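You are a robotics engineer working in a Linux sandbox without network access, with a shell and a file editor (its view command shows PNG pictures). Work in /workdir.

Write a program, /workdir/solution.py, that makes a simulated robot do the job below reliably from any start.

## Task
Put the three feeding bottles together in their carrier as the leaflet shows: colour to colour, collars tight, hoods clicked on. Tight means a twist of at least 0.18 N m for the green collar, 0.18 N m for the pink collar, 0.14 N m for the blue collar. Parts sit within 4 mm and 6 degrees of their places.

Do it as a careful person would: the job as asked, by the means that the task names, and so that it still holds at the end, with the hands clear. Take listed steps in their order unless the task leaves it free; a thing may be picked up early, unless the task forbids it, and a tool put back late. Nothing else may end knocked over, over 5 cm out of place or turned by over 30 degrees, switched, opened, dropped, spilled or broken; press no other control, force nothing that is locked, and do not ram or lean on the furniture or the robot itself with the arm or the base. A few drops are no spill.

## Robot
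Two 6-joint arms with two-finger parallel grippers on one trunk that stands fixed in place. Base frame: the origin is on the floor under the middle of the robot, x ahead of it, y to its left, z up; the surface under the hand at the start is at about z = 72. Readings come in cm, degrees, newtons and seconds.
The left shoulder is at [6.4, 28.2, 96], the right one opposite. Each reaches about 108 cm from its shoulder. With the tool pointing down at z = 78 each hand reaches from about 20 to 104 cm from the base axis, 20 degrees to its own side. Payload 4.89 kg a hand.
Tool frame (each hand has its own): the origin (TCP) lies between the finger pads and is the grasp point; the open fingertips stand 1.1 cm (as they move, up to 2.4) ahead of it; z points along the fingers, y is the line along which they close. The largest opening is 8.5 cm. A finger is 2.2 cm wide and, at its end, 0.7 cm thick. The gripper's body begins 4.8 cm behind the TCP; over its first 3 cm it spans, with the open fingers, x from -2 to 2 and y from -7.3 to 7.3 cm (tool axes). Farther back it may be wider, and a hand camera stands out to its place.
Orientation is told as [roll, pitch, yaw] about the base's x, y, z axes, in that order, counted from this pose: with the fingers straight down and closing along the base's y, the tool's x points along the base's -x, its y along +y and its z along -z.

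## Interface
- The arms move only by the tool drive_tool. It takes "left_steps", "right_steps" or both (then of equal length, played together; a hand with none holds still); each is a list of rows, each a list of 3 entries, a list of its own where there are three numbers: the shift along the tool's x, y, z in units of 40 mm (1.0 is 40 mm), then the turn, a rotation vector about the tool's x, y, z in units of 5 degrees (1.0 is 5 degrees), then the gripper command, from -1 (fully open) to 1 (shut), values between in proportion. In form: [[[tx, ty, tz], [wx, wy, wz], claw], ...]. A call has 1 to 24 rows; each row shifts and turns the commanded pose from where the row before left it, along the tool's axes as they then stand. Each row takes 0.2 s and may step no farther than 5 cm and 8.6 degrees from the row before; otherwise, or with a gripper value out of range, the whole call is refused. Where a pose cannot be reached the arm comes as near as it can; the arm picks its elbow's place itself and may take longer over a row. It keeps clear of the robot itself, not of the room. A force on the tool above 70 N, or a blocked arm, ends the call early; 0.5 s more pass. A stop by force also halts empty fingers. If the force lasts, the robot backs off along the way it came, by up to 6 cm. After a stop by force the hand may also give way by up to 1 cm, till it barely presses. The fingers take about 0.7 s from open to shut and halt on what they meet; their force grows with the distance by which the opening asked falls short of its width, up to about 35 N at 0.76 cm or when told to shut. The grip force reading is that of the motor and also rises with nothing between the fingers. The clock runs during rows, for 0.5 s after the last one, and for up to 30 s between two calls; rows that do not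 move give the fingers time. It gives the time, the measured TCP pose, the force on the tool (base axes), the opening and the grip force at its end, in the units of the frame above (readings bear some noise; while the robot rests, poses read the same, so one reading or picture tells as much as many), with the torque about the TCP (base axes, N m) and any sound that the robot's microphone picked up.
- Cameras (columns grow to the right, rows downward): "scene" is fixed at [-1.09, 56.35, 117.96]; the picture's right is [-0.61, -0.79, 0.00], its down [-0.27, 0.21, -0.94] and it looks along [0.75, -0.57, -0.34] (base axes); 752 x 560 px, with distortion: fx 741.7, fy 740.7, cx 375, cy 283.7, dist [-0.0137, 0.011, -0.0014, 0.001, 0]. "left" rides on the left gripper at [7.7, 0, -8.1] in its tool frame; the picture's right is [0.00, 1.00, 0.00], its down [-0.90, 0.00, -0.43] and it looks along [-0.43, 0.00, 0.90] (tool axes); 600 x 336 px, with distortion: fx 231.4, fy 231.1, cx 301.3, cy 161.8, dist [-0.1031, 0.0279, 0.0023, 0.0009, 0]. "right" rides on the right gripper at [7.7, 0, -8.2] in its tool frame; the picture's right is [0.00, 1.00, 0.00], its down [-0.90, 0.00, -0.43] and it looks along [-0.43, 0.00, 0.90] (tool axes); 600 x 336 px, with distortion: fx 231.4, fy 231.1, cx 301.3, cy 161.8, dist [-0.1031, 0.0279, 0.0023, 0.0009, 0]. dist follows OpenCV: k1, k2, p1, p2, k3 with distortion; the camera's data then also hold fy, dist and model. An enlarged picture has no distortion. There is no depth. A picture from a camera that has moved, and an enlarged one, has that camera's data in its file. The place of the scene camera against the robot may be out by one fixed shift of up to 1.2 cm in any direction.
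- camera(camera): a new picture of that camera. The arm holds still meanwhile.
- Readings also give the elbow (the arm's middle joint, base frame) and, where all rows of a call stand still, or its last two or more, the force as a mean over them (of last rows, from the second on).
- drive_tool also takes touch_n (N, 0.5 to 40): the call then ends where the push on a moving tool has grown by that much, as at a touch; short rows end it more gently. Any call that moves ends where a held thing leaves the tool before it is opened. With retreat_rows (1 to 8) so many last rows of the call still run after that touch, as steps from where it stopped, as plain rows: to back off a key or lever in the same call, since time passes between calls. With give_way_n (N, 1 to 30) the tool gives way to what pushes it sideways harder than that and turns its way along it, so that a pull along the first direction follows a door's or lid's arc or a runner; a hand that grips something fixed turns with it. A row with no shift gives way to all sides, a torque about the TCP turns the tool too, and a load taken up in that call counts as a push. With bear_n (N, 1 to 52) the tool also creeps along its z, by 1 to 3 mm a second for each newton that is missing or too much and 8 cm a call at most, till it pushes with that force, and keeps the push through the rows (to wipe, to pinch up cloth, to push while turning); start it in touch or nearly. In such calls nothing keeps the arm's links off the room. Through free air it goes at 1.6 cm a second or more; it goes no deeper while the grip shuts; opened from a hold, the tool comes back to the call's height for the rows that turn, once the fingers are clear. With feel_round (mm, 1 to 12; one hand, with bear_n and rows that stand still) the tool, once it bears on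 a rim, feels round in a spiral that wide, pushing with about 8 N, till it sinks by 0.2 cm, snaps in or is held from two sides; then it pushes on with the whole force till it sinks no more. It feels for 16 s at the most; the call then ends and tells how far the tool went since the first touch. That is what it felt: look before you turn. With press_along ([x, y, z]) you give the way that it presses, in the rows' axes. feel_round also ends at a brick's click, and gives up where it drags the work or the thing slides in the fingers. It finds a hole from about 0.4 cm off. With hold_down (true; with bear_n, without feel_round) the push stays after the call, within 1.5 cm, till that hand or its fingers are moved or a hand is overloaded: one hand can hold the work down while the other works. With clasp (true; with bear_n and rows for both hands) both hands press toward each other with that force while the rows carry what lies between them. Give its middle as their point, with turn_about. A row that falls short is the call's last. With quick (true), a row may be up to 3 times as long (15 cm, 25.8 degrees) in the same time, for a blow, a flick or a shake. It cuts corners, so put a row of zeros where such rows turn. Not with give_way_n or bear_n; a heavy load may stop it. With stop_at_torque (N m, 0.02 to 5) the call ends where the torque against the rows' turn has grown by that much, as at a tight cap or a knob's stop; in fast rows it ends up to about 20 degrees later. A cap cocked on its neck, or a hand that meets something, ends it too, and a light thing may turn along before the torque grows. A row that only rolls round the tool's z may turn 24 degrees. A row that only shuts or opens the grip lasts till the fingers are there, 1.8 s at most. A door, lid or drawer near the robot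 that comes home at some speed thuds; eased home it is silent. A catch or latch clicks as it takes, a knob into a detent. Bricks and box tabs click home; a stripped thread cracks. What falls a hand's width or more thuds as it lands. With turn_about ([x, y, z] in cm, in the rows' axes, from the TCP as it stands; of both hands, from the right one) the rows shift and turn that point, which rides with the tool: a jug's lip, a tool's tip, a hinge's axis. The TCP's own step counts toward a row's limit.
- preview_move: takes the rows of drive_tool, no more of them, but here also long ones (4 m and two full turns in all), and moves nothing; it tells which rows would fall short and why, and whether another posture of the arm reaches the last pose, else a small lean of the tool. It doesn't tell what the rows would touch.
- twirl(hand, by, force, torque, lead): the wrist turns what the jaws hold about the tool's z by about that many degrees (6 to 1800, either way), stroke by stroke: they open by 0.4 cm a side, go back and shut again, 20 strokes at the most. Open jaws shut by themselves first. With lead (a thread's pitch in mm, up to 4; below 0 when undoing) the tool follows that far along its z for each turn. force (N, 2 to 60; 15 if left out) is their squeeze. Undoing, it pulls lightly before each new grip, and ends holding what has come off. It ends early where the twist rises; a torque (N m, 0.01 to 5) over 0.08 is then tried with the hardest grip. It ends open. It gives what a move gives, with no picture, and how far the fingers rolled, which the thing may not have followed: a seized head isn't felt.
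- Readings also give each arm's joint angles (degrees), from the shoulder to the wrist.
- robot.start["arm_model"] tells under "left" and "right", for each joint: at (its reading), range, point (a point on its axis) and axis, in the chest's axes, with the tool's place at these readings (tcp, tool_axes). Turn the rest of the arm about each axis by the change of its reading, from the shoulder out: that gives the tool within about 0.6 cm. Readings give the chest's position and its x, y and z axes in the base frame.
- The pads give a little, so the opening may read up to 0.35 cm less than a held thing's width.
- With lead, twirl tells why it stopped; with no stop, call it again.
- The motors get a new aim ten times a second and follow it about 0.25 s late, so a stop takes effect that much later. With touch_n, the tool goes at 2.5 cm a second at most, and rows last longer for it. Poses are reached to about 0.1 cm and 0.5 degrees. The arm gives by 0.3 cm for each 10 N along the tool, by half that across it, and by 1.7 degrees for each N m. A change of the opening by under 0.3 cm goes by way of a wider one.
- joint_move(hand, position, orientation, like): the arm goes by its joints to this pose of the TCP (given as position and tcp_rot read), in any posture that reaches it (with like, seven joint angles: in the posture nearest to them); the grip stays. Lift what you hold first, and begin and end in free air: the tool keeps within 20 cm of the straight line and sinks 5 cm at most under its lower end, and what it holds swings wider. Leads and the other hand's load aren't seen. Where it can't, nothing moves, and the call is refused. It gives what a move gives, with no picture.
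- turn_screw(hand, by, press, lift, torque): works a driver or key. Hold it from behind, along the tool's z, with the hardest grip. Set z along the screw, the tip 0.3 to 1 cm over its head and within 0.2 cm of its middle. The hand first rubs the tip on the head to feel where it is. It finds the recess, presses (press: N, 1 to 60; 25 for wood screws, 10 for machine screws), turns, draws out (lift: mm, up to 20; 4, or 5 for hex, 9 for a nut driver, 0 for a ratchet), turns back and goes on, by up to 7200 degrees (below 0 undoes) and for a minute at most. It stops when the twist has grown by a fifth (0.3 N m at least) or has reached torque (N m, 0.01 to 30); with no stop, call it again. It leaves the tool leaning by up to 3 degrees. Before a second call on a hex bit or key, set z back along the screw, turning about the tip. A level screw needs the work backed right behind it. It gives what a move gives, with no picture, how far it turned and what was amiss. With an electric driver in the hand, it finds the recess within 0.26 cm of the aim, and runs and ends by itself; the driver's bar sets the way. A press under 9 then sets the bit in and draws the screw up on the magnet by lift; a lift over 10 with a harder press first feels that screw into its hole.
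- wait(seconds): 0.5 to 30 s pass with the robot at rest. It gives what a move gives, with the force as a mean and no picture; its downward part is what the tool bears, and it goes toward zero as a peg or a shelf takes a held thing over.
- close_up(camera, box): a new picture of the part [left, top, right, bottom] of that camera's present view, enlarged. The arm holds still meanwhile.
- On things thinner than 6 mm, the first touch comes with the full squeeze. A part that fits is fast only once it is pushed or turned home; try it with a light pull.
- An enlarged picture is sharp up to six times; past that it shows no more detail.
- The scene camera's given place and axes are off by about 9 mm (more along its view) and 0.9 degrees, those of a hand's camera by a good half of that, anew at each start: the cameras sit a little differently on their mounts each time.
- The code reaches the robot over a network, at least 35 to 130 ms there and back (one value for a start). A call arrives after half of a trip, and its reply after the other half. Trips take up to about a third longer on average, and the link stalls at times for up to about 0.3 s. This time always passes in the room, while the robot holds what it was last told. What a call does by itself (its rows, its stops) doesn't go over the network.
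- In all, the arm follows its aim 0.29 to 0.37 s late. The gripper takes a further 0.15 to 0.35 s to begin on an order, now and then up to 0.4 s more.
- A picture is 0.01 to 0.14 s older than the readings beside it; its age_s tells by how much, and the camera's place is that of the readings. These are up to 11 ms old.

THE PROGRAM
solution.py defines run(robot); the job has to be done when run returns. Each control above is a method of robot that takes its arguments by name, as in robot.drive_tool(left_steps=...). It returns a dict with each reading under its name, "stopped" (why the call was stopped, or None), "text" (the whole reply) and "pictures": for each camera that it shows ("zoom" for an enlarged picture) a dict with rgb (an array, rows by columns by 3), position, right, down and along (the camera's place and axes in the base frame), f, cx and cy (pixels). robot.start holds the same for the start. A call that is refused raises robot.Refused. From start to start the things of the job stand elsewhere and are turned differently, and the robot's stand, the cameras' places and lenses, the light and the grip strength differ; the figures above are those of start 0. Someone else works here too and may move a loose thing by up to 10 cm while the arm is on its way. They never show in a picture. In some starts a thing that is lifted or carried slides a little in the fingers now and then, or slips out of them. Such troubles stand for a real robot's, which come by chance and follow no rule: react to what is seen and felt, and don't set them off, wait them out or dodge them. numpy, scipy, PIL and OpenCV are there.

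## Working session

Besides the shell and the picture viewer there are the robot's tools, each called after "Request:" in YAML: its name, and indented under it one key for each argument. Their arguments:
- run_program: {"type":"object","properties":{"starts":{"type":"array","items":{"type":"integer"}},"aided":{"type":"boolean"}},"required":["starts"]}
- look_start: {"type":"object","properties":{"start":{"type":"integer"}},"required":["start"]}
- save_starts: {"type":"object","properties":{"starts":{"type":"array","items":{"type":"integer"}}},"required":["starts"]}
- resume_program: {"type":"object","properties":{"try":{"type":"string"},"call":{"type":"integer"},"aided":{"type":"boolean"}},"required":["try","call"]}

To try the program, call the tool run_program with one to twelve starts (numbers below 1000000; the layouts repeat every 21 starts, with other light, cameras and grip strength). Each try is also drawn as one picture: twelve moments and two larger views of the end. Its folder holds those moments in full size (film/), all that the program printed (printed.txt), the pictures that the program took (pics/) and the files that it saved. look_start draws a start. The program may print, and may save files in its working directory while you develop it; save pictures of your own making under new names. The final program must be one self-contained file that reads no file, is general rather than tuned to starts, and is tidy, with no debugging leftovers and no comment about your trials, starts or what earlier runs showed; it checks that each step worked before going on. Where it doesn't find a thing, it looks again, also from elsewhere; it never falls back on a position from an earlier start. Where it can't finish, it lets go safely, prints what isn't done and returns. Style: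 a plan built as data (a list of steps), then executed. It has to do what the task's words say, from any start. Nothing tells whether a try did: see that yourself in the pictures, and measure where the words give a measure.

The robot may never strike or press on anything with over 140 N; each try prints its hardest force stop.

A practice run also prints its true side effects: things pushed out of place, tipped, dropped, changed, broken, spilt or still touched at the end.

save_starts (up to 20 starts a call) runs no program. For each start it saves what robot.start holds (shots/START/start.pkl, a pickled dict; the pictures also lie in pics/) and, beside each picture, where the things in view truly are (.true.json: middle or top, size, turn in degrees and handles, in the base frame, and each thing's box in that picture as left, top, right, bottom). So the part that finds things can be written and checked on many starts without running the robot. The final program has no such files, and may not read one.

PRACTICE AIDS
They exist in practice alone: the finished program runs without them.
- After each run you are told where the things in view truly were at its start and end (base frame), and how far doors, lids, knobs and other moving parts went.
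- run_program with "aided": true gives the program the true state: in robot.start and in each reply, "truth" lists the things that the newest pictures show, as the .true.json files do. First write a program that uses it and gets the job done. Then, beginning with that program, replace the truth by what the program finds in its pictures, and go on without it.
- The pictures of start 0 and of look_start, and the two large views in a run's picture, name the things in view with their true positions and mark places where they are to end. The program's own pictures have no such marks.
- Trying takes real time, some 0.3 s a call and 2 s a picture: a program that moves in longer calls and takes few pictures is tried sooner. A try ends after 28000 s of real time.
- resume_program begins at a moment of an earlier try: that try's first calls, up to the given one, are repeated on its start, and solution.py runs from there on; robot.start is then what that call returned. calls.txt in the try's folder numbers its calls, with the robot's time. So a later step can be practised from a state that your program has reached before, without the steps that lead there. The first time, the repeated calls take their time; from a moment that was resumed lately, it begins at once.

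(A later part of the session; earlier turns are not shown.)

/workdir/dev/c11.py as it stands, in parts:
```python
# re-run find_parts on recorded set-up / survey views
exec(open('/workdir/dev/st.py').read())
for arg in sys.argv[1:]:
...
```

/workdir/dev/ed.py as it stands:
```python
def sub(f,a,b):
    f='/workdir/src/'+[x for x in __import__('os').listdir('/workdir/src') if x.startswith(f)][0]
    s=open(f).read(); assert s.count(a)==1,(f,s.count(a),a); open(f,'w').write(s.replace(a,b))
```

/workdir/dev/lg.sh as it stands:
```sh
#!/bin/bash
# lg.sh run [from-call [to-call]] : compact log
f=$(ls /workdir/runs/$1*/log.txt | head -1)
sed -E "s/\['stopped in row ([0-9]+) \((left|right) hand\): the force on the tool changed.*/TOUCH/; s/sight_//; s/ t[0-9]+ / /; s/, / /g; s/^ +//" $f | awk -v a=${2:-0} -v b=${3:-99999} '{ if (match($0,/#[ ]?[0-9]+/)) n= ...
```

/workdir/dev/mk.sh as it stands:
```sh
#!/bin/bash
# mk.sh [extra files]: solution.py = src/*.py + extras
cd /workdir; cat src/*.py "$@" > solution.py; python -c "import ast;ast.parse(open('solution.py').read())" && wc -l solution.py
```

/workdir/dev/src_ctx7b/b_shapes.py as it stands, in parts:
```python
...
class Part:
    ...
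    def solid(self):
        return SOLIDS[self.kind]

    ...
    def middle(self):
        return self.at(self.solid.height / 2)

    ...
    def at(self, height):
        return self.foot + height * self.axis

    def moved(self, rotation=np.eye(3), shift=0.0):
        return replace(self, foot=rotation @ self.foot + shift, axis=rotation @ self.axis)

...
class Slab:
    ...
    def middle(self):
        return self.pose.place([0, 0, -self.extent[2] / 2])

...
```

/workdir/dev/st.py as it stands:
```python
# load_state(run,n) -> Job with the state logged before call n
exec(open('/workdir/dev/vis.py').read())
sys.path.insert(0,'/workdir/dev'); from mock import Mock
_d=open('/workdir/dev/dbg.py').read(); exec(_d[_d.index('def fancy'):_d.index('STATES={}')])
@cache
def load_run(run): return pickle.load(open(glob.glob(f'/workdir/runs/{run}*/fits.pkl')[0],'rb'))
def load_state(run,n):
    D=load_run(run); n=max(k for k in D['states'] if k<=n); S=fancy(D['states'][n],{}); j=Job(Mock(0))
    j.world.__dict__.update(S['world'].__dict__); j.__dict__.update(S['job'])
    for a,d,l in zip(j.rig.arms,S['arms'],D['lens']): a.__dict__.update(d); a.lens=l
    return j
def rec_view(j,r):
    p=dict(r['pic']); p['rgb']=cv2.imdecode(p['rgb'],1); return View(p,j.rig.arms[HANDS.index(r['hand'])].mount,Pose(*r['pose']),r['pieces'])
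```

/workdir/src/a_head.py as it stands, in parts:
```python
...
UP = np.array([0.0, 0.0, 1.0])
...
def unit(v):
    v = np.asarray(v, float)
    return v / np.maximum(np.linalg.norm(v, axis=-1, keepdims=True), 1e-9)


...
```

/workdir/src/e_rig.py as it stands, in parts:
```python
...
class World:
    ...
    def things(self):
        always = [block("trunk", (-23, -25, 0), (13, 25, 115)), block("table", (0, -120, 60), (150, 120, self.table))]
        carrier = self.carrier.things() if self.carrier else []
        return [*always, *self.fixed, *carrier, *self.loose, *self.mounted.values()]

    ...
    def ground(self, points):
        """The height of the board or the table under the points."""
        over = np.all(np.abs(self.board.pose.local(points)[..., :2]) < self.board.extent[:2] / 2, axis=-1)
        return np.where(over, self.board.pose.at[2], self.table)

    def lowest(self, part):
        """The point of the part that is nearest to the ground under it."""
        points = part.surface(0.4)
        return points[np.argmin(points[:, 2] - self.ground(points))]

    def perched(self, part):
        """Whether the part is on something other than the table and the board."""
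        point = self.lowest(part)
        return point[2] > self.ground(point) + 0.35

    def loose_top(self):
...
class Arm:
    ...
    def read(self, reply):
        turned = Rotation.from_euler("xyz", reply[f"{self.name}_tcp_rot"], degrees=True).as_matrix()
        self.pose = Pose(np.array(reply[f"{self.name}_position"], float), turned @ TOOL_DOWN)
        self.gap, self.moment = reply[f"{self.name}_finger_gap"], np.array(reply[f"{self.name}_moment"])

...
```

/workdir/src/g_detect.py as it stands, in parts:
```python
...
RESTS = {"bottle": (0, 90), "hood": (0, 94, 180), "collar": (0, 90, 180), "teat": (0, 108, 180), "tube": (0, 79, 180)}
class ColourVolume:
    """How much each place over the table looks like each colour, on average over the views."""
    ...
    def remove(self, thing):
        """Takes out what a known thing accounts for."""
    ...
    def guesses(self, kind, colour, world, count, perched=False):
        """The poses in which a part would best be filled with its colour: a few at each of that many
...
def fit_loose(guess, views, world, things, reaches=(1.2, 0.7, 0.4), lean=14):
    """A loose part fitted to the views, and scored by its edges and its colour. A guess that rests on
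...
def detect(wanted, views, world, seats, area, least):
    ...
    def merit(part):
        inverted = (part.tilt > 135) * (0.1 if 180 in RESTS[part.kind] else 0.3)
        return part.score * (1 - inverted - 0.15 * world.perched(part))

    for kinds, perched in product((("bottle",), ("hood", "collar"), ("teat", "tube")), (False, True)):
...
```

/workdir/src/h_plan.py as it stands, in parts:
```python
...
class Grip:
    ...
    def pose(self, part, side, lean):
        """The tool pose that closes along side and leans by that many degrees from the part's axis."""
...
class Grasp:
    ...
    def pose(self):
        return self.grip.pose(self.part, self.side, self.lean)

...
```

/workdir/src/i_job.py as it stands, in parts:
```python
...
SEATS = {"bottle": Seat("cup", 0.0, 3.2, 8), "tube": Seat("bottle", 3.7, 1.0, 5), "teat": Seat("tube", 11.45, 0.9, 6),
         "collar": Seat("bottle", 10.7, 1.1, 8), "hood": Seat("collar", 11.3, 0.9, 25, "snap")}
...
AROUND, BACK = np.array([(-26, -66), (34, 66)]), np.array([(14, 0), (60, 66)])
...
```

```bash
cd /workdir && cat dev/c11.py; cat > dev/c16.py <<'E'
exec(open('/workdir/dev/st.py').read())
run,n,kind,colour=sys.argv[1],int(sys.argv[2]),sys.argv[3],sys.argv[4]
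D=load_run(run); j=load_state(run,n); w=j.world
V=[rec_view(j,r) for r in D['all'] if not r['zoom'] and r['n']<=n][-8:]
p=[p for p in w.loose if p.kind==kind and p.colour==colour][0]; print(p.middle.round(2),round(p.tilt),p.score); w.loose.remove(p)
c=w.board.pose.at[:2]+AROUND
vol=ColourVolume(V,[*c.min(axis=0),w.table+.25],[*c.max(axis=0),90],{colour},w.things())
for perched in (False,True):
    for g in vol.guesses(kind,colour,w,3 if not perched else 2,perched):
        f=fit_loose(g,V,w,w.things()); print(perched,g.middle.round(1),round(g.tilt),round(g.score,2),'->',f.middle.round(2),round(f.tilt),round(float(f.score),2),w.perched(f))
g=replace(p,axis=-UP,foot=np.r_[p.middle[:2],73+p.solid.height]); f=fit_loose(g,V,w,w.things()); print('inv',f.middle.round(2),round(f.tilt),f.score)
E
python dev/c16.py 033_start3005 275 collar pink;  python dev/c16.py 031_start3004 540 collar blue
```

```text
# re-run find_parts on recorded set-up / survey views
exec(open('/workdir/dev/st.py').read())
for arg in sys.argv[1:]:
    load_run.cache_clear()
    run,n=arg.split(':'); n=int(n); D=load_run(run); first=min(D['states'])
    nxt=first if n==0 else min(k for k in D['states'] if k>n); j=load_state(run,nxt); j.fast=set(); old=list(j.world.loose); nm=len(j.world.mounted)
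    R=[r for r in D['all'] if n<r['n']<=nxt and not r['zoom']]
    V=[rec_view(j,r) for r in R]; V=[v for v in V if v.eye[2]>j.world.table+32][-8:] if n==0 else V[:8]
    if n==0: V=[rec_view(j,r) for r in R[-16:]]; V=[v for v in V if v.eye[2]>j.world.table+32]
    tops=[j.world.stack(c)[-1] for c in COLOURS]
    ev=[(p.kind,round(float(filled(p,V,j.world.things())),2),round(fit(p,V,(0.2,),j.world.things(),lean=0).score,2)) for p in tops if p.kind!='cup']
    t=time.time(); j.find_parts(V); m0=j.missing(); j.find_missing(V,AROUND,.25); ev=m0
    d=[min([apart(p.middle,q.middle)+apart(p.axis,q.axis) for q in j.world.loose if q.name==p.name] or [99]) for p in old]
    print(arg,len(V),'found',len(j.world.loose),'of',len(old),'mounted',len(j.world.mounted),nm,'maxd',round(max(d),2),'minsc',round(min(p.score for p in j.world.loose),2),'missing',j.missing(),ev,f'{time.time()-t:.0f}s',flush=True)
    if max(d)>1:
        for p,e in zip(old,d):
            if e>1: print('  old',p.name,p.middle,round(p.tilt),round(p.score,2),'new',[(q.middle.round(1),round(q.tilt),round(q.score,2)) for q in j.world.loose if q.name==p.name])
        tile([draw(v,j.world.loose,1) for v in V],2,f'/workdir/dev/o_{run[-1]}.png')
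[68.29 33.63 74.73] 15 0.6137953
False [68.5 34.  74. ] 0 0.79 -> [68.3  33.62 74.69] 15 0.58 False
False [68.5 34.  74. ] 180 0.65 -> [68.38 33.57 74.12] 180 0.63 False
False [68.  33.  75.5] 90 0.6 -> [68.1  32.81 75.38] 93 0.3 False
False [68.  32.5 75.5] 90 0.58 -> [68.06 33.7  75.16] 123 0.37 False
False [ 40.5 -28.   73. ] 0 0.67 -> [ 41.45 -26.13  74.36] 17 0.0 False
False [ 41.  -26.5  74.5] 90 0.59 -> [ 41.23 -26.42  74.7 ] 59 0.0 False
False [ 42.  -26.5  74.5] 90 0.58 -> [ 41.5  -25.98  74.42] 116 0.53 False
False [ 40.5 -28.   73. ] 180 0.58 -> [ 41.21 -26.22  73.65] 154 0.0 False
False [ 42.  -25.   74.5] 90 0.61 -> [ 41.58 -25.36  74.73] 66 0.26 False
False [ 42.5 -24.5  74.5] 90 0.57 -> [ 41.55 -25.98  74.57] 87 0.39 False
False [ 41.5 -24.   74.5] 90 0.49 -> [ 41.48 -26.06  74.66] 78 0.0 False
True [68.5 33.5 74.7] 0 0.79 -> [68.29 33.61 74.74] 11 0.58 False
True [68.  34.  75.2] 150 0.69 -> [68.38 33.57 74.12] 180 0.63 False
True [68.  33.5 74.7] 150 0.64 -> [68.38 33.57 74.12] 180 0.63 False
True [68.  34.  75.2] 60 0.63 -> [68.28 33.71 74.95] 20 0.57 False
True [ 42.  -26.5  72.2] 90 0.75 -> [ 41.47 -26.15  73.94] 137 0.57 False
True [ 41.  -26.5  72.2] 90 0.75 -> [ 41.42 -26.15  73.93] 141 0.52 False
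True [ 41.5 -25.5  72.7] 90 0.75 -> [ 40.95 -26.01  74.68] 70 0.4 False
True [ 41.  -26.   73.7] 90 0.69 -> [ 41.35 -25.78  74.32] 117 0.49 False
inv [68.38 33.57 74.12] 180 0.63051647
[63.02 -5.19 75.21] 31 0.60327435
False [62.5 -5.5 75.5] 90 0.77 -> [62.93 -5.39 75.31] 38 0.55 False
False [62.5 -5.  75.5] 90 0.76 -> [62.96 -5.18 75.13] 29 0.58 False
False [63.  -6.  75.5] 90 0.76 -> [63.14 -5.63 75.36] 77 0.43 False
False [62.5 -5.5 75.5] 90 0.75 -> [63.36 -5.28 74.81] 145 0.61 False
False [ 57.  -37.   75.5] 90 0.56 -> [ 57.12 -35.72  75.52] 52 0.28 False
False [ 57.  -34.   75.5] 90 0.54 -> [ 57.43 -35.74  75.44] 108 0.22 False
False [ 56.  -36.   75.5] 90 0.52 -> [ 57.08 -35.65  75.78] 76 0.48 False
False [ 56.5 -35.5  75.5] 90 0.5 -> [ 56.99 -36.29  75.24] 126 0.0 False
True [63.5 -5.5 75.2] 0 0.98 -> [63.02 -5.17 74.89] 5 0.58 True
True [63.  -5.5 75.2] 150 0.9 -> [63.31 -5.27 74.67] 161 0.66 False
True [62.5 -5.  75.2] 60 0.81 -> [62.94 -5.21 74.86] 21 0.59 False
True [63.  -6.  75.7] 60 0.81 -> [63.02 -5.32 74.99] 26 0.56 False
True [ 56.5 -36.   76.7] 90 0.58 -> [ 57.28 -36.24  76.19] 90 0.35 True
True [ 57.  -36.5  76.7] 90 0.57 -> [ 57.22 -35.83  75.95] 67 0.46 False
True [ 57.5 -35.5  77.2] 60 0.55 -> [ 56.86 -36.26  75.38] 117 0.0 False
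True [ 57.5 -36.   74.7] 120 0.51 -> [ 57.04 -35.35  75.46] 108 0.35 False
inv [63.31 -5.27 74.65] 161 0.65671855
```

```bash
cd /workdir && cat > dev/c17.py <<'E'
# best inverted / best upright fit on the set-up views
exec(open('/workdir/dev/st.py').read())
R=[]
for run in sys.argv[1:]:
    load_run.cache_clear()
    try: D=load_run(run)
    except Exception: continue
    n=min(D['states']); j=load_state(run,n); w=j.world
    V=[rec_view(j,r) for r in [r for r in D['all'] if not r['zoom'] and r['n']<=n][-16:]]; V=[v for v in V if v.eye[2]>w.table+32]
    for p in w.loose:
        if p.kind=='bottle' or p.tilt>45: continue
        things=[t for t in w.things() if t is not p]; best=0; bt=0
        for ax in (-p.axis,-UP,-unit(p.axis*[-1,-1,1])):
            g=replace(p,axis=ax,foot=p.middle-ax*p.solid.height/2); lo=w.lowest(g); g=g.moved(shift=UP*(w.ground(lo)-lo[2]))
            f=fit_loose(g,V,w,things)
            if f.tilt>135 and f.score>best: best,bt=f.score,f.tilt
        R.append((p.kind,best/p.score))
        if best/p.score>.93: print(run,p.name,p.middle.round(1),round(p.tilt),round(float(p.score),2),'inv',round(float(best),2),round(bt),flush=True)
for k in SEATS:
    a=[r[1] for r in R if r[0]==k]
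    if a: print(k,len(a),np.percentile(a,[50,90,99,100]).round(2))
E
(python dev/c17.py $(ls runs | grep "^02[34]_") > /tmp/a.txt 2>&1 &) ; python dev/c17.py $(ls runs | grep "^025_\|^03[013]_"); sleep 15; cat /tmp/a.txt
```

```text
tube 29 [0.2  0.26 0.28 0.28]
teat 57 [0.26 0.39 0.42 0.42]
collar 57 [0.83 0.87 0.9  0.9 ]
hood 57 [0.56 0.66 0.71 0.72]
tube 22 [0.21 0.25 0.28 0.28]
teat 51 [0.23 0.4  0.43 0.44]
collar 51 [0.83 0.88 0.92 0.93]
hood 51 [0.58 0.66 0.71 0.72]
```

```bash
cd /workdir && python - <<'E'
exec(open('/workdir/dev/ed.py').read())
sub('g','''        inverted = (part.tilt > 135) * (0.1 if 180 in RESTS[part.kind] else 0.3)
        return part.score * (1 - inverted - 0.15 * world.perched(part))
''','''        on_its_head = part.tilt > 135 and 180 not in RESTS[part.kind]
        return part.score * (1 - 0.3 * on_its_head - 0.15 * world.perched(part))
''')
E
(python dev/c11.py 025_start24:0 025_start27:0 025_start29:0 025_start31:0 025_start32:0 025_start33:0 025_start38:0 025_start49:0 033_start3005:239 031_start3008:0 > /tmp/a.txt 2>&1 &); python dev/c11.py 024_start21:0 024_start22:0 024_start23:0 024_start25:0 024_start26:0 024_start30:0 024_start36:0 024_start37:0 024_start39:0 031_start3004:512; sleep 10; cat /tmp/a.txt
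```

```text
024_start21:0 8 found 15 of 15 mounted 0 0 maxd 0.08 minsc 0.39 missing [] [] 49s
024_start22:0 8 found 15 of 15 mounted 0 0 maxd 0.08 minsc 0.41 missing [] [] 33s
024_start23:0 8 found 15 of 15 mounted 0 0 maxd 0.14 minsc 0.49 missing [] [] 26s
024_start25:0 8 found 15 of 15 mounted 0 0 maxd 0.12 minsc 0.43 missing [] [] 27s
024_start26:0 8 found 15 of 15 mounted 0 0 maxd 0.23 minsc 0.4 missing [] [] 31s
024_start30:0 8 found 15 of 15 mounted 0 0 maxd 0.97 minsc 0.34 missing [] [] 27s
024_start36:0 8 found 15 of 15 mounted 0 0 maxd 0.2 minsc 0.43 missing [] [] 28s
024_start37:0 8 found 15 of 15 mounted 0 0 maxd 0.23 minsc 0.47 missing [] [] 27s
024_start39:0 8 found 15 of 15 mounted 0 0 maxd 0.12 minsc 0.39 missing [] [] 30s
025_start24:0 8 found 15 of 15 mounted 0 0 maxd 0.09 minsc 0.44 missing [] [] 30s
025_start27:0 8 found 14 of 15 mounted 0 0 maxd 99 minsc 0.34 missing [('bottle', 'blue')] [('bottle', 'blue')] 60s
  old blue bottle [48.196  1.679 78.645] 0 0.29 new []
025_start29:0 8 found 15 of 15 mounted 0 0 maxd 2.45 minsc 0.43 missing [] [] 27s
  old blue collar [55.917 -9.767 74.097] 0 0.7 new [(array([55.9, -9.7, 73.7]), 180, np.float32(0.63))]
025_start31:0 8 found 15 of 15 mounted 0 0 maxd 0.16 minsc 0.46 missing [] [] 26s
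025_start32:0 8 found 15 of 15 mounted 0 0 maxd 0.13 minsc 0.44 missing [] [] 25s
025_start33:0 8 found 15 of 15 mounted 0 0 maxd 0.08 minsc 0.44 missing [] [] 24s
025_start38:0 8 found 15 of 15 mounted 0 0 maxd 0.1 minsc 0.42 missing [] [] 28s
025_start49:0 8 found 15 of 15 mounted 0 0 maxd 2.49 minsc 0.47 missing [] [] 29s
  old blue collar [ 45.564 -20.867  74.107] 3 0.72 new [(array([ 45.6, -20.9,  73.6]), 177, np.float32(0.65))]
033_start3005:239 8 found 15 of 15 mounted 0 0 maxd 2.6 minsc 0.44 missing [] [] 26s
  old pink collar [68.287 33.634 74.726] 15 0.61 new [(array([68.4, 33.6, 74.1]), 180, np.float32(0.63))]
031_start3008:0 8 found 15 of 15 mounted 0 0 maxd 0.15 minsc 0.43 missing [] [] 11sTraceback (most recent call last):
  File "/workdir/dev/c11.py", line 11, in <module>
    ev=[(p.kind,round(float(filled(p,V,j.world.things())),2),round(fit(p,V,(0.2,),j.world.things(),lean=0).score,2)) for p in tops if p.kind!='cup']
                            ~~~~~~^^^^^^^^^^^^^^^^^^^^^^
  File "/workdir/src/g_detect.py", line 84, in filled
    shares = np.concatenate(shares)
ValueError: need at least one array to concatenate
```

```bash
cd /workdir && sed -e 's/^D=load_run(run); j=load_state(run,n)/D=load_run(run); n=n or min(D["states"]); j=load_state(run,n)/' -e 's/^V=.*/V=[rec_view(j,r) for r in D["all"] if not r["zoom"] and r["n"]<=n][-16:]; V=[v for v in V if v.eye[2]>w.table+32][-8:]/' -i dev/c16.py; python dev/c16.py 025_start29 0 collar blue | grep -v "\[ *[0-9.]* -[34]"; python dev/c16.py 025_start49 0 collar blue;  python dev/c16.py 025_start27 0 bottle blue; dev/lg.sh 025_start27 0 130 | head
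```

```text
[55.92 -9.77 74.1 ] 0 0.70302546
False [56.  -9.9 74. ] 0 1.05 -> [55.92 -9.77 74.14] 0 0.62 False
False [56.  -9.9 74. ] 180 0.94 -> [55.91 -9.75 73.65] 180 0.62 False
False [55.5 -8.9 75.5] 90 0.68 -> [ 55.69 -10.1   75.31] 44 0.31 False
False [56.5 -9.4 75.5] 90 0.68 -> [55.77 -9.24 75.01] 128 0.33 False
False [56.5 -6.9 75.5] 90 0.49 -> [56.28 -8.15 75.57] 99 0.16 False
False [56.  -6.9 75.5] 90 0.48 -> [56.65 -6.84 75.57] 95 0.1 False
True [56.  -9.9 74.2] 0 1.04 -> [55.91 -9.77 74.14] 0 0.62 False
True [56.  -9.9 74.2] 180 0.94 -> [55.91 -9.74 73.65] 180 0.62 False
True [56.  -9.9 74.7] 60 0.77 -> [55.91 -9.77 74.14] 0 0.62 False
True [ 56.  -10.4  75.2] 120 0.77 -> [55.98 -9.98 74.32] 159 0.52 False
inv [55.91 -9.74 73.65] 180 0.62499386
[ 45.56 -20.87  74.11] 3 0.72340894
False [ 46.  -20.5  74. ] 0 1.04 -> [ 45.58 -20.87  74.15] 3 0.66 False
False [ 46.  -20.5  74. ] 180 0.92 -> [ 45.59 -20.89  73.61] 177 0.65 False
False [ 46.  -20.   75.5] 90 0.7 -> [ 45.51 -19.41  75.19] 94 0.29 False
False [ 46.5 -21.   75.5] 90 0.69 -> [ 46.1  -20.9   75.09] 118 0.34 False
False [ 53.5 -40.5  75.5] 90 0.51 -> [ 54.   -40.03  75.68] 74 0.26 False
False [ 53.  -39.5  75.5] 90 0.49 -> [ 53.65 -39.39  75.74] 66 0.46 False
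False [ 54.5 -40.   75.5] 90 0.46 -> [ 53.76 -40.15  75.44] 118 0.0 False
False [ 53.  -40.5  75.5] 90 0.44 -> [ 53.62 -39.53  75.62] 55 0.0 False
True [ 45.5 -21.   74.3] 0 1.03 -> [ 45.57 -20.86  74.16] 4 0.65 False
True [ 46.  -20.5  74.3] 180 0.93 -> [ 45.6  -20.89  73.62] 177 0.65 False
True [ 46.  -21.   74.8] 60 0.77 -> [ 45.73 -20.9   74.19] 13 0.65 False
True [ 46.  -21.   75.3] 120 0.75 -> [ 45.7  -20.8   74.08] 166 0.59 False
True [ 53.5 -39.   77.3] 90 0.6 -> [ 53.52 -39.61  76.01] 106 0.38 True
True [ 53.  -40.   76.8] 90 0.55 -> [ 53.84 -39.87  76.05] 86 0.53 True
True [ 54.  -40.5  77.3] 90 0.53 -> [ 53.94 -39.68  75.91] 55 0.45 False
True [ 53.  -40.5  77.3] 120 0.47 -> [ 53.73 -39.9   75.74] 125 0.42 True
inv [ 45.6  -20.88  73.62] 177 0.6457295
[48.2   1.68 78.65] 0 0.2943201
False [48.   1.5 78.6] 0 0.71 -> [48.12  1.75 78.63] 0 0.25 False
False [48.5  3.  75.6] 90 0.52 -> [49.11  4.56 76.04] 102 0.09 False
False [48.5  2.5 75.6] 90 0.49 -> [48.03  1.61 77.51] 68 0.09 False
True [48.   1.5 78.7] 0 0.77 -> [48.09  1.6  78.64] 0 0.24 False
True [48.5  1.5 78.7] 180 0.67 -> [47.94  1.69 78.35] 180 0.27 False
True [48.5  2.  78.2] 60 0.62 -> [48.4   2.83 79.17] 28 0.14 False
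True [48.   2.  79.2] 120 0.59 -> [48.34  1.4  78.27] 170 0.26 False
inv [47.93  1.71 78.34] 180 0.26778603
find_parts #91 bo0.65 bo0.43 bo0.29 co0.74 co0.73 co0.71 ho0.64 ho0.58 ho0.41 te0.50 te0.50 tu0.43 tu0.42 te0.50 tu0.42
>clear_space #91
>put #91 bottle green
loose #97 green bottle sc 0.26 d [-0.01 -0.03 -0.06] ERR [0.04 0.0 -0.01] tilt 0.0/0
loose #99 green bottle sc 0.28 d [-0.02 -0.0 -0.0] ERR [0.02 0.0 -0.01] tilt 0.0/0
close_on #105 left w5.2 gap 5.17 lean 0
standing #113 grey cup sc 0.43 d [0.0 0.02 -0.0] 
load #115 gap 5.17 sc 0.57 change 0.12 ERR [-0.05 0.03 0.1] tilt 0.1/0
# 120 left {'touch_n': 8} [59.63 0.06 81.21] gap 5.17 F [0.1 0.2 0.0] M [0.03 0.02 0.01] TOUCH
lower #120 True short 0.04 off [0.01 -0.11] F [0.1 0.2 0.0] gap 5.17
```

```bash
cd /workdir && cat > dev/c17.py <<'E'
# best inverted / best upright fit on the set-up views
exec(open('/workdir/dev/st.py').read())
R=[]
def sunk(w,p): lo=w.lowest(p); return float(max(w.ground(lo)-lo[2],0))
for run in sys.argv[1:]:
    load_run.cache_clear()
    try: D=load_run(run)
    except Exception: continue
    n=min(D['states']); j=load_state(run,n); w=j.world
    V=[rec_view(j,r) for r in [r for r in D['all'] if not r['zoom'] and r['n']<=n][-16:]]; V=[v for v in V if v.eye[2]>w.table+32]
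    for p in w.loose:
        things=[t for t in w.things() if t is not p]; F=[]; own=fit_loose(p,V,w,things)
        R.append((p.kind,'sunk',sunk(w,own)))
        if p.kind not in('collar','hood') or p.tilt>45: continue
        for ax in (-p.axis,-UP,-unit(p.axis*[-1,-1,1])):
            g=replace(p,axis=ax,foot=p.middle-ax*p.solid.height/2); lo=w.lowest(g); g=g.moved(shift=UP*(w.ground(lo)-lo[2]))
            f=fit_loose(g,V,w,things)
            if f.tilt>135: F.append(f)
        if not F: continue
        m=lambda f:f.score*(1-.4*sunk(w,f)); b=max(F,key=m); r=m(b)/m(own)
        R.append((p.kind,'ratio',r))
        if r>.9: print(run,p.name,p.middle.round(1),round(p.tilt),f'own {own.score:.2f} {sunk(w,own):.2f} inv {b.score:.2f} {sunk(w,b):.2f}',round(b.tilt),flush=True)
for k,t in product(SEATS,('ratio','sunk')):
    a=[r[2] for r in R if r[:2]==(k,t)]
    if a: print(k,t,len(a),np.percentile(a,[50,90,99,100]).round(2))
E
(python dev/c17.py $(ls runs | grep "^02[34]_") > /tmp/a.txt 2>&1 &) ; python dev/c17.py $(ls runs | grep "^025_\|^03[013]_"); sleep 15; cat /tmp/a.txt
```

```text
bottle sunk 55 [0.   0.04 0.08 0.09]
tube sunk 57 [0.   0.01 0.06 0.09]
teat sunk 57 [0.1  0.2  0.27 0.34]
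collar ratio 57 [0.76 0.84 0.86 0.87]
collar sunk 57 [0.   0.04 0.32 0.36]
hood ratio 57 [0.54 0.61 0.7  0.71]
hood sunk 57 [0.   0.07 0.18 0.2 ]
bottle sunk 51 [0.   0.03 0.09 0.09]
tube sunk 51 [0.   0.   0.04 0.06]
teat sunk 51 [0.1  0.19 0.22 0.23]
collar ratio 51 [0.75 0.84 0.87 0.88]
collar sunk 51 [0.   0.05 0.09 0.1 ]
hood ratio 51 [0.54 0.62 0.68 0.69]
hood sunk 51 [0.02 0.06 0.16 0.17]
```

```bash
cd /workdir && python - <<'E'
exec(open('/workdir/dev/ed.py').read())
sub('g','''        on_its_head = part.tilt > 135 and 180 not in RESTS[part.kind]
        return part.score * (1 - 0.3 * on_its_head - 0.15 * world.perched(part))
''','''        """An upright part looks much like an inverted one that is sunk in the ground."""
        inverted = (part.tilt > 135) * (0.03 + 0.4 * max(-world.rise(part), 0) if 180 in RESTS[part.kind] else 0.3)
        return part.score * (1 - inverted - 0.15 * world.perched(part))
''')
sub('e','''    def perched(self, part):
        """Whether the part is on something other than the table and the board."""
        point = self.lowest(part)
        return point[2] > self.ground(point) + 0.35
''','''    def rise(self, part):
        """How high the part is over the ground."""
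        point = self.lowest(part)
        return point[2] - self.ground(point)

    def perched(self, part):
        """Whether the part is on something other than the table and the board."""
        return self.rise(part) > 0.35
''')
E
(python dev/c11.py 025_start29:0 025_start49:0 033_start3005:239 033_start3005:110 025_start31:0 > /tmp/a.txt 2>&1 &); python dev/c11.py 033_start3011:205 024_start30:0 024_start21:0 023_start10:0 023_start12:0; sleep 10; cat /tmp/a.txt; sed -i 's/SEED=0/SEED=1/' dev/drop.py; dev/mk.sh dev/dbg.py dev/drop.py
```

```text
033_start3011:205 8 found 15 of 15 mounted 0 0 maxd 0.09 minsc 0.37 missing [] [] 47s
024_start30:0 8 found 15 of 15 mounted 0 0 maxd 0.96 minsc 0.33 missing [] [] 31s
024_start21:0 8 found 15 of 15 mounted 0 0 maxd 0.08 minsc 0.39 missing [] [] 27s
023_start10:0 8 found 15 of 15 mounted 0 0 maxd 0.2 minsc 0.41 missing [] [] 14s
023_start12:0 8 found 15 of 15 mounted 0 0 maxd 0.08 minsc 0.45 missing [] [] 13s
025_start29:0 8 found 15 of 15 mounted 0 0 maxd 0.1 minsc 0.43 missing [] [] 30s
025_start49:0 8 found 15 of 15 mounted 0 0 maxd 0.28 minsc 0.46 missing [] [] 32s
033_start3005:239 8 found 15 of 15 mounted 0 0 maxd 2.6 minsc 0.44 missing [] [] 27s
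  old pink collar [68.287 33.634 74.726] 15 0.61 new [(array([68.4, 33.6, 74.1]), 180, np.float32(0.63))]
Traceback (most recent call last):
  File "/workdir/dev/c11.py", line 12, in <module>
    t=time.time(); j.find_parts(V); m0=j.missing(); j.find_missing(V,AROUND,.25); ev=m0
                   ~~~~~~~~~~~~^^^
  File "/workdir/src/i_job.py", line 135, in find_parts
    self.find_missing(views, AROUND)
    ~~~~~~~~~~~~~~~~~^^^^^^^^^^^^^^^
  File "/workdir/src/i_job.py", line 121, in find_missing
    for part in detect(self.missing(), views, world, seats.values(), area, least) if self.missing() else ():
                ~~~~~~^^^^^^^^^^^^^^^^^^^^^^^^^^^^^^^^^^^^^^^^^^^^^^^^^^^^^^^^^^^
  File "/workdir/src/g_detect.py", line 131, in detect
    fits = [fit_loose(guess, views, world, world.things() + found) for guess in guesses]
            ~~~~~~~~~^^^^^^^^^^^^^^^^^^^^^^^^^^^^^^^^^^^^^^^^^^^^^
  File "/workdir/src/g_detect.py", line 106, in fit_loose
    return replace(part, score=part.score * filled(part, views, things))
                                            ~~~~~~^^^^^^^^^^^^^^^^^^^^^
  File "/workdir/src/g_detect.py", line 84, in filled
    shares = np.concatenate(shares)
ValueError: need at least one array to concatenate
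2118 solution.py
```

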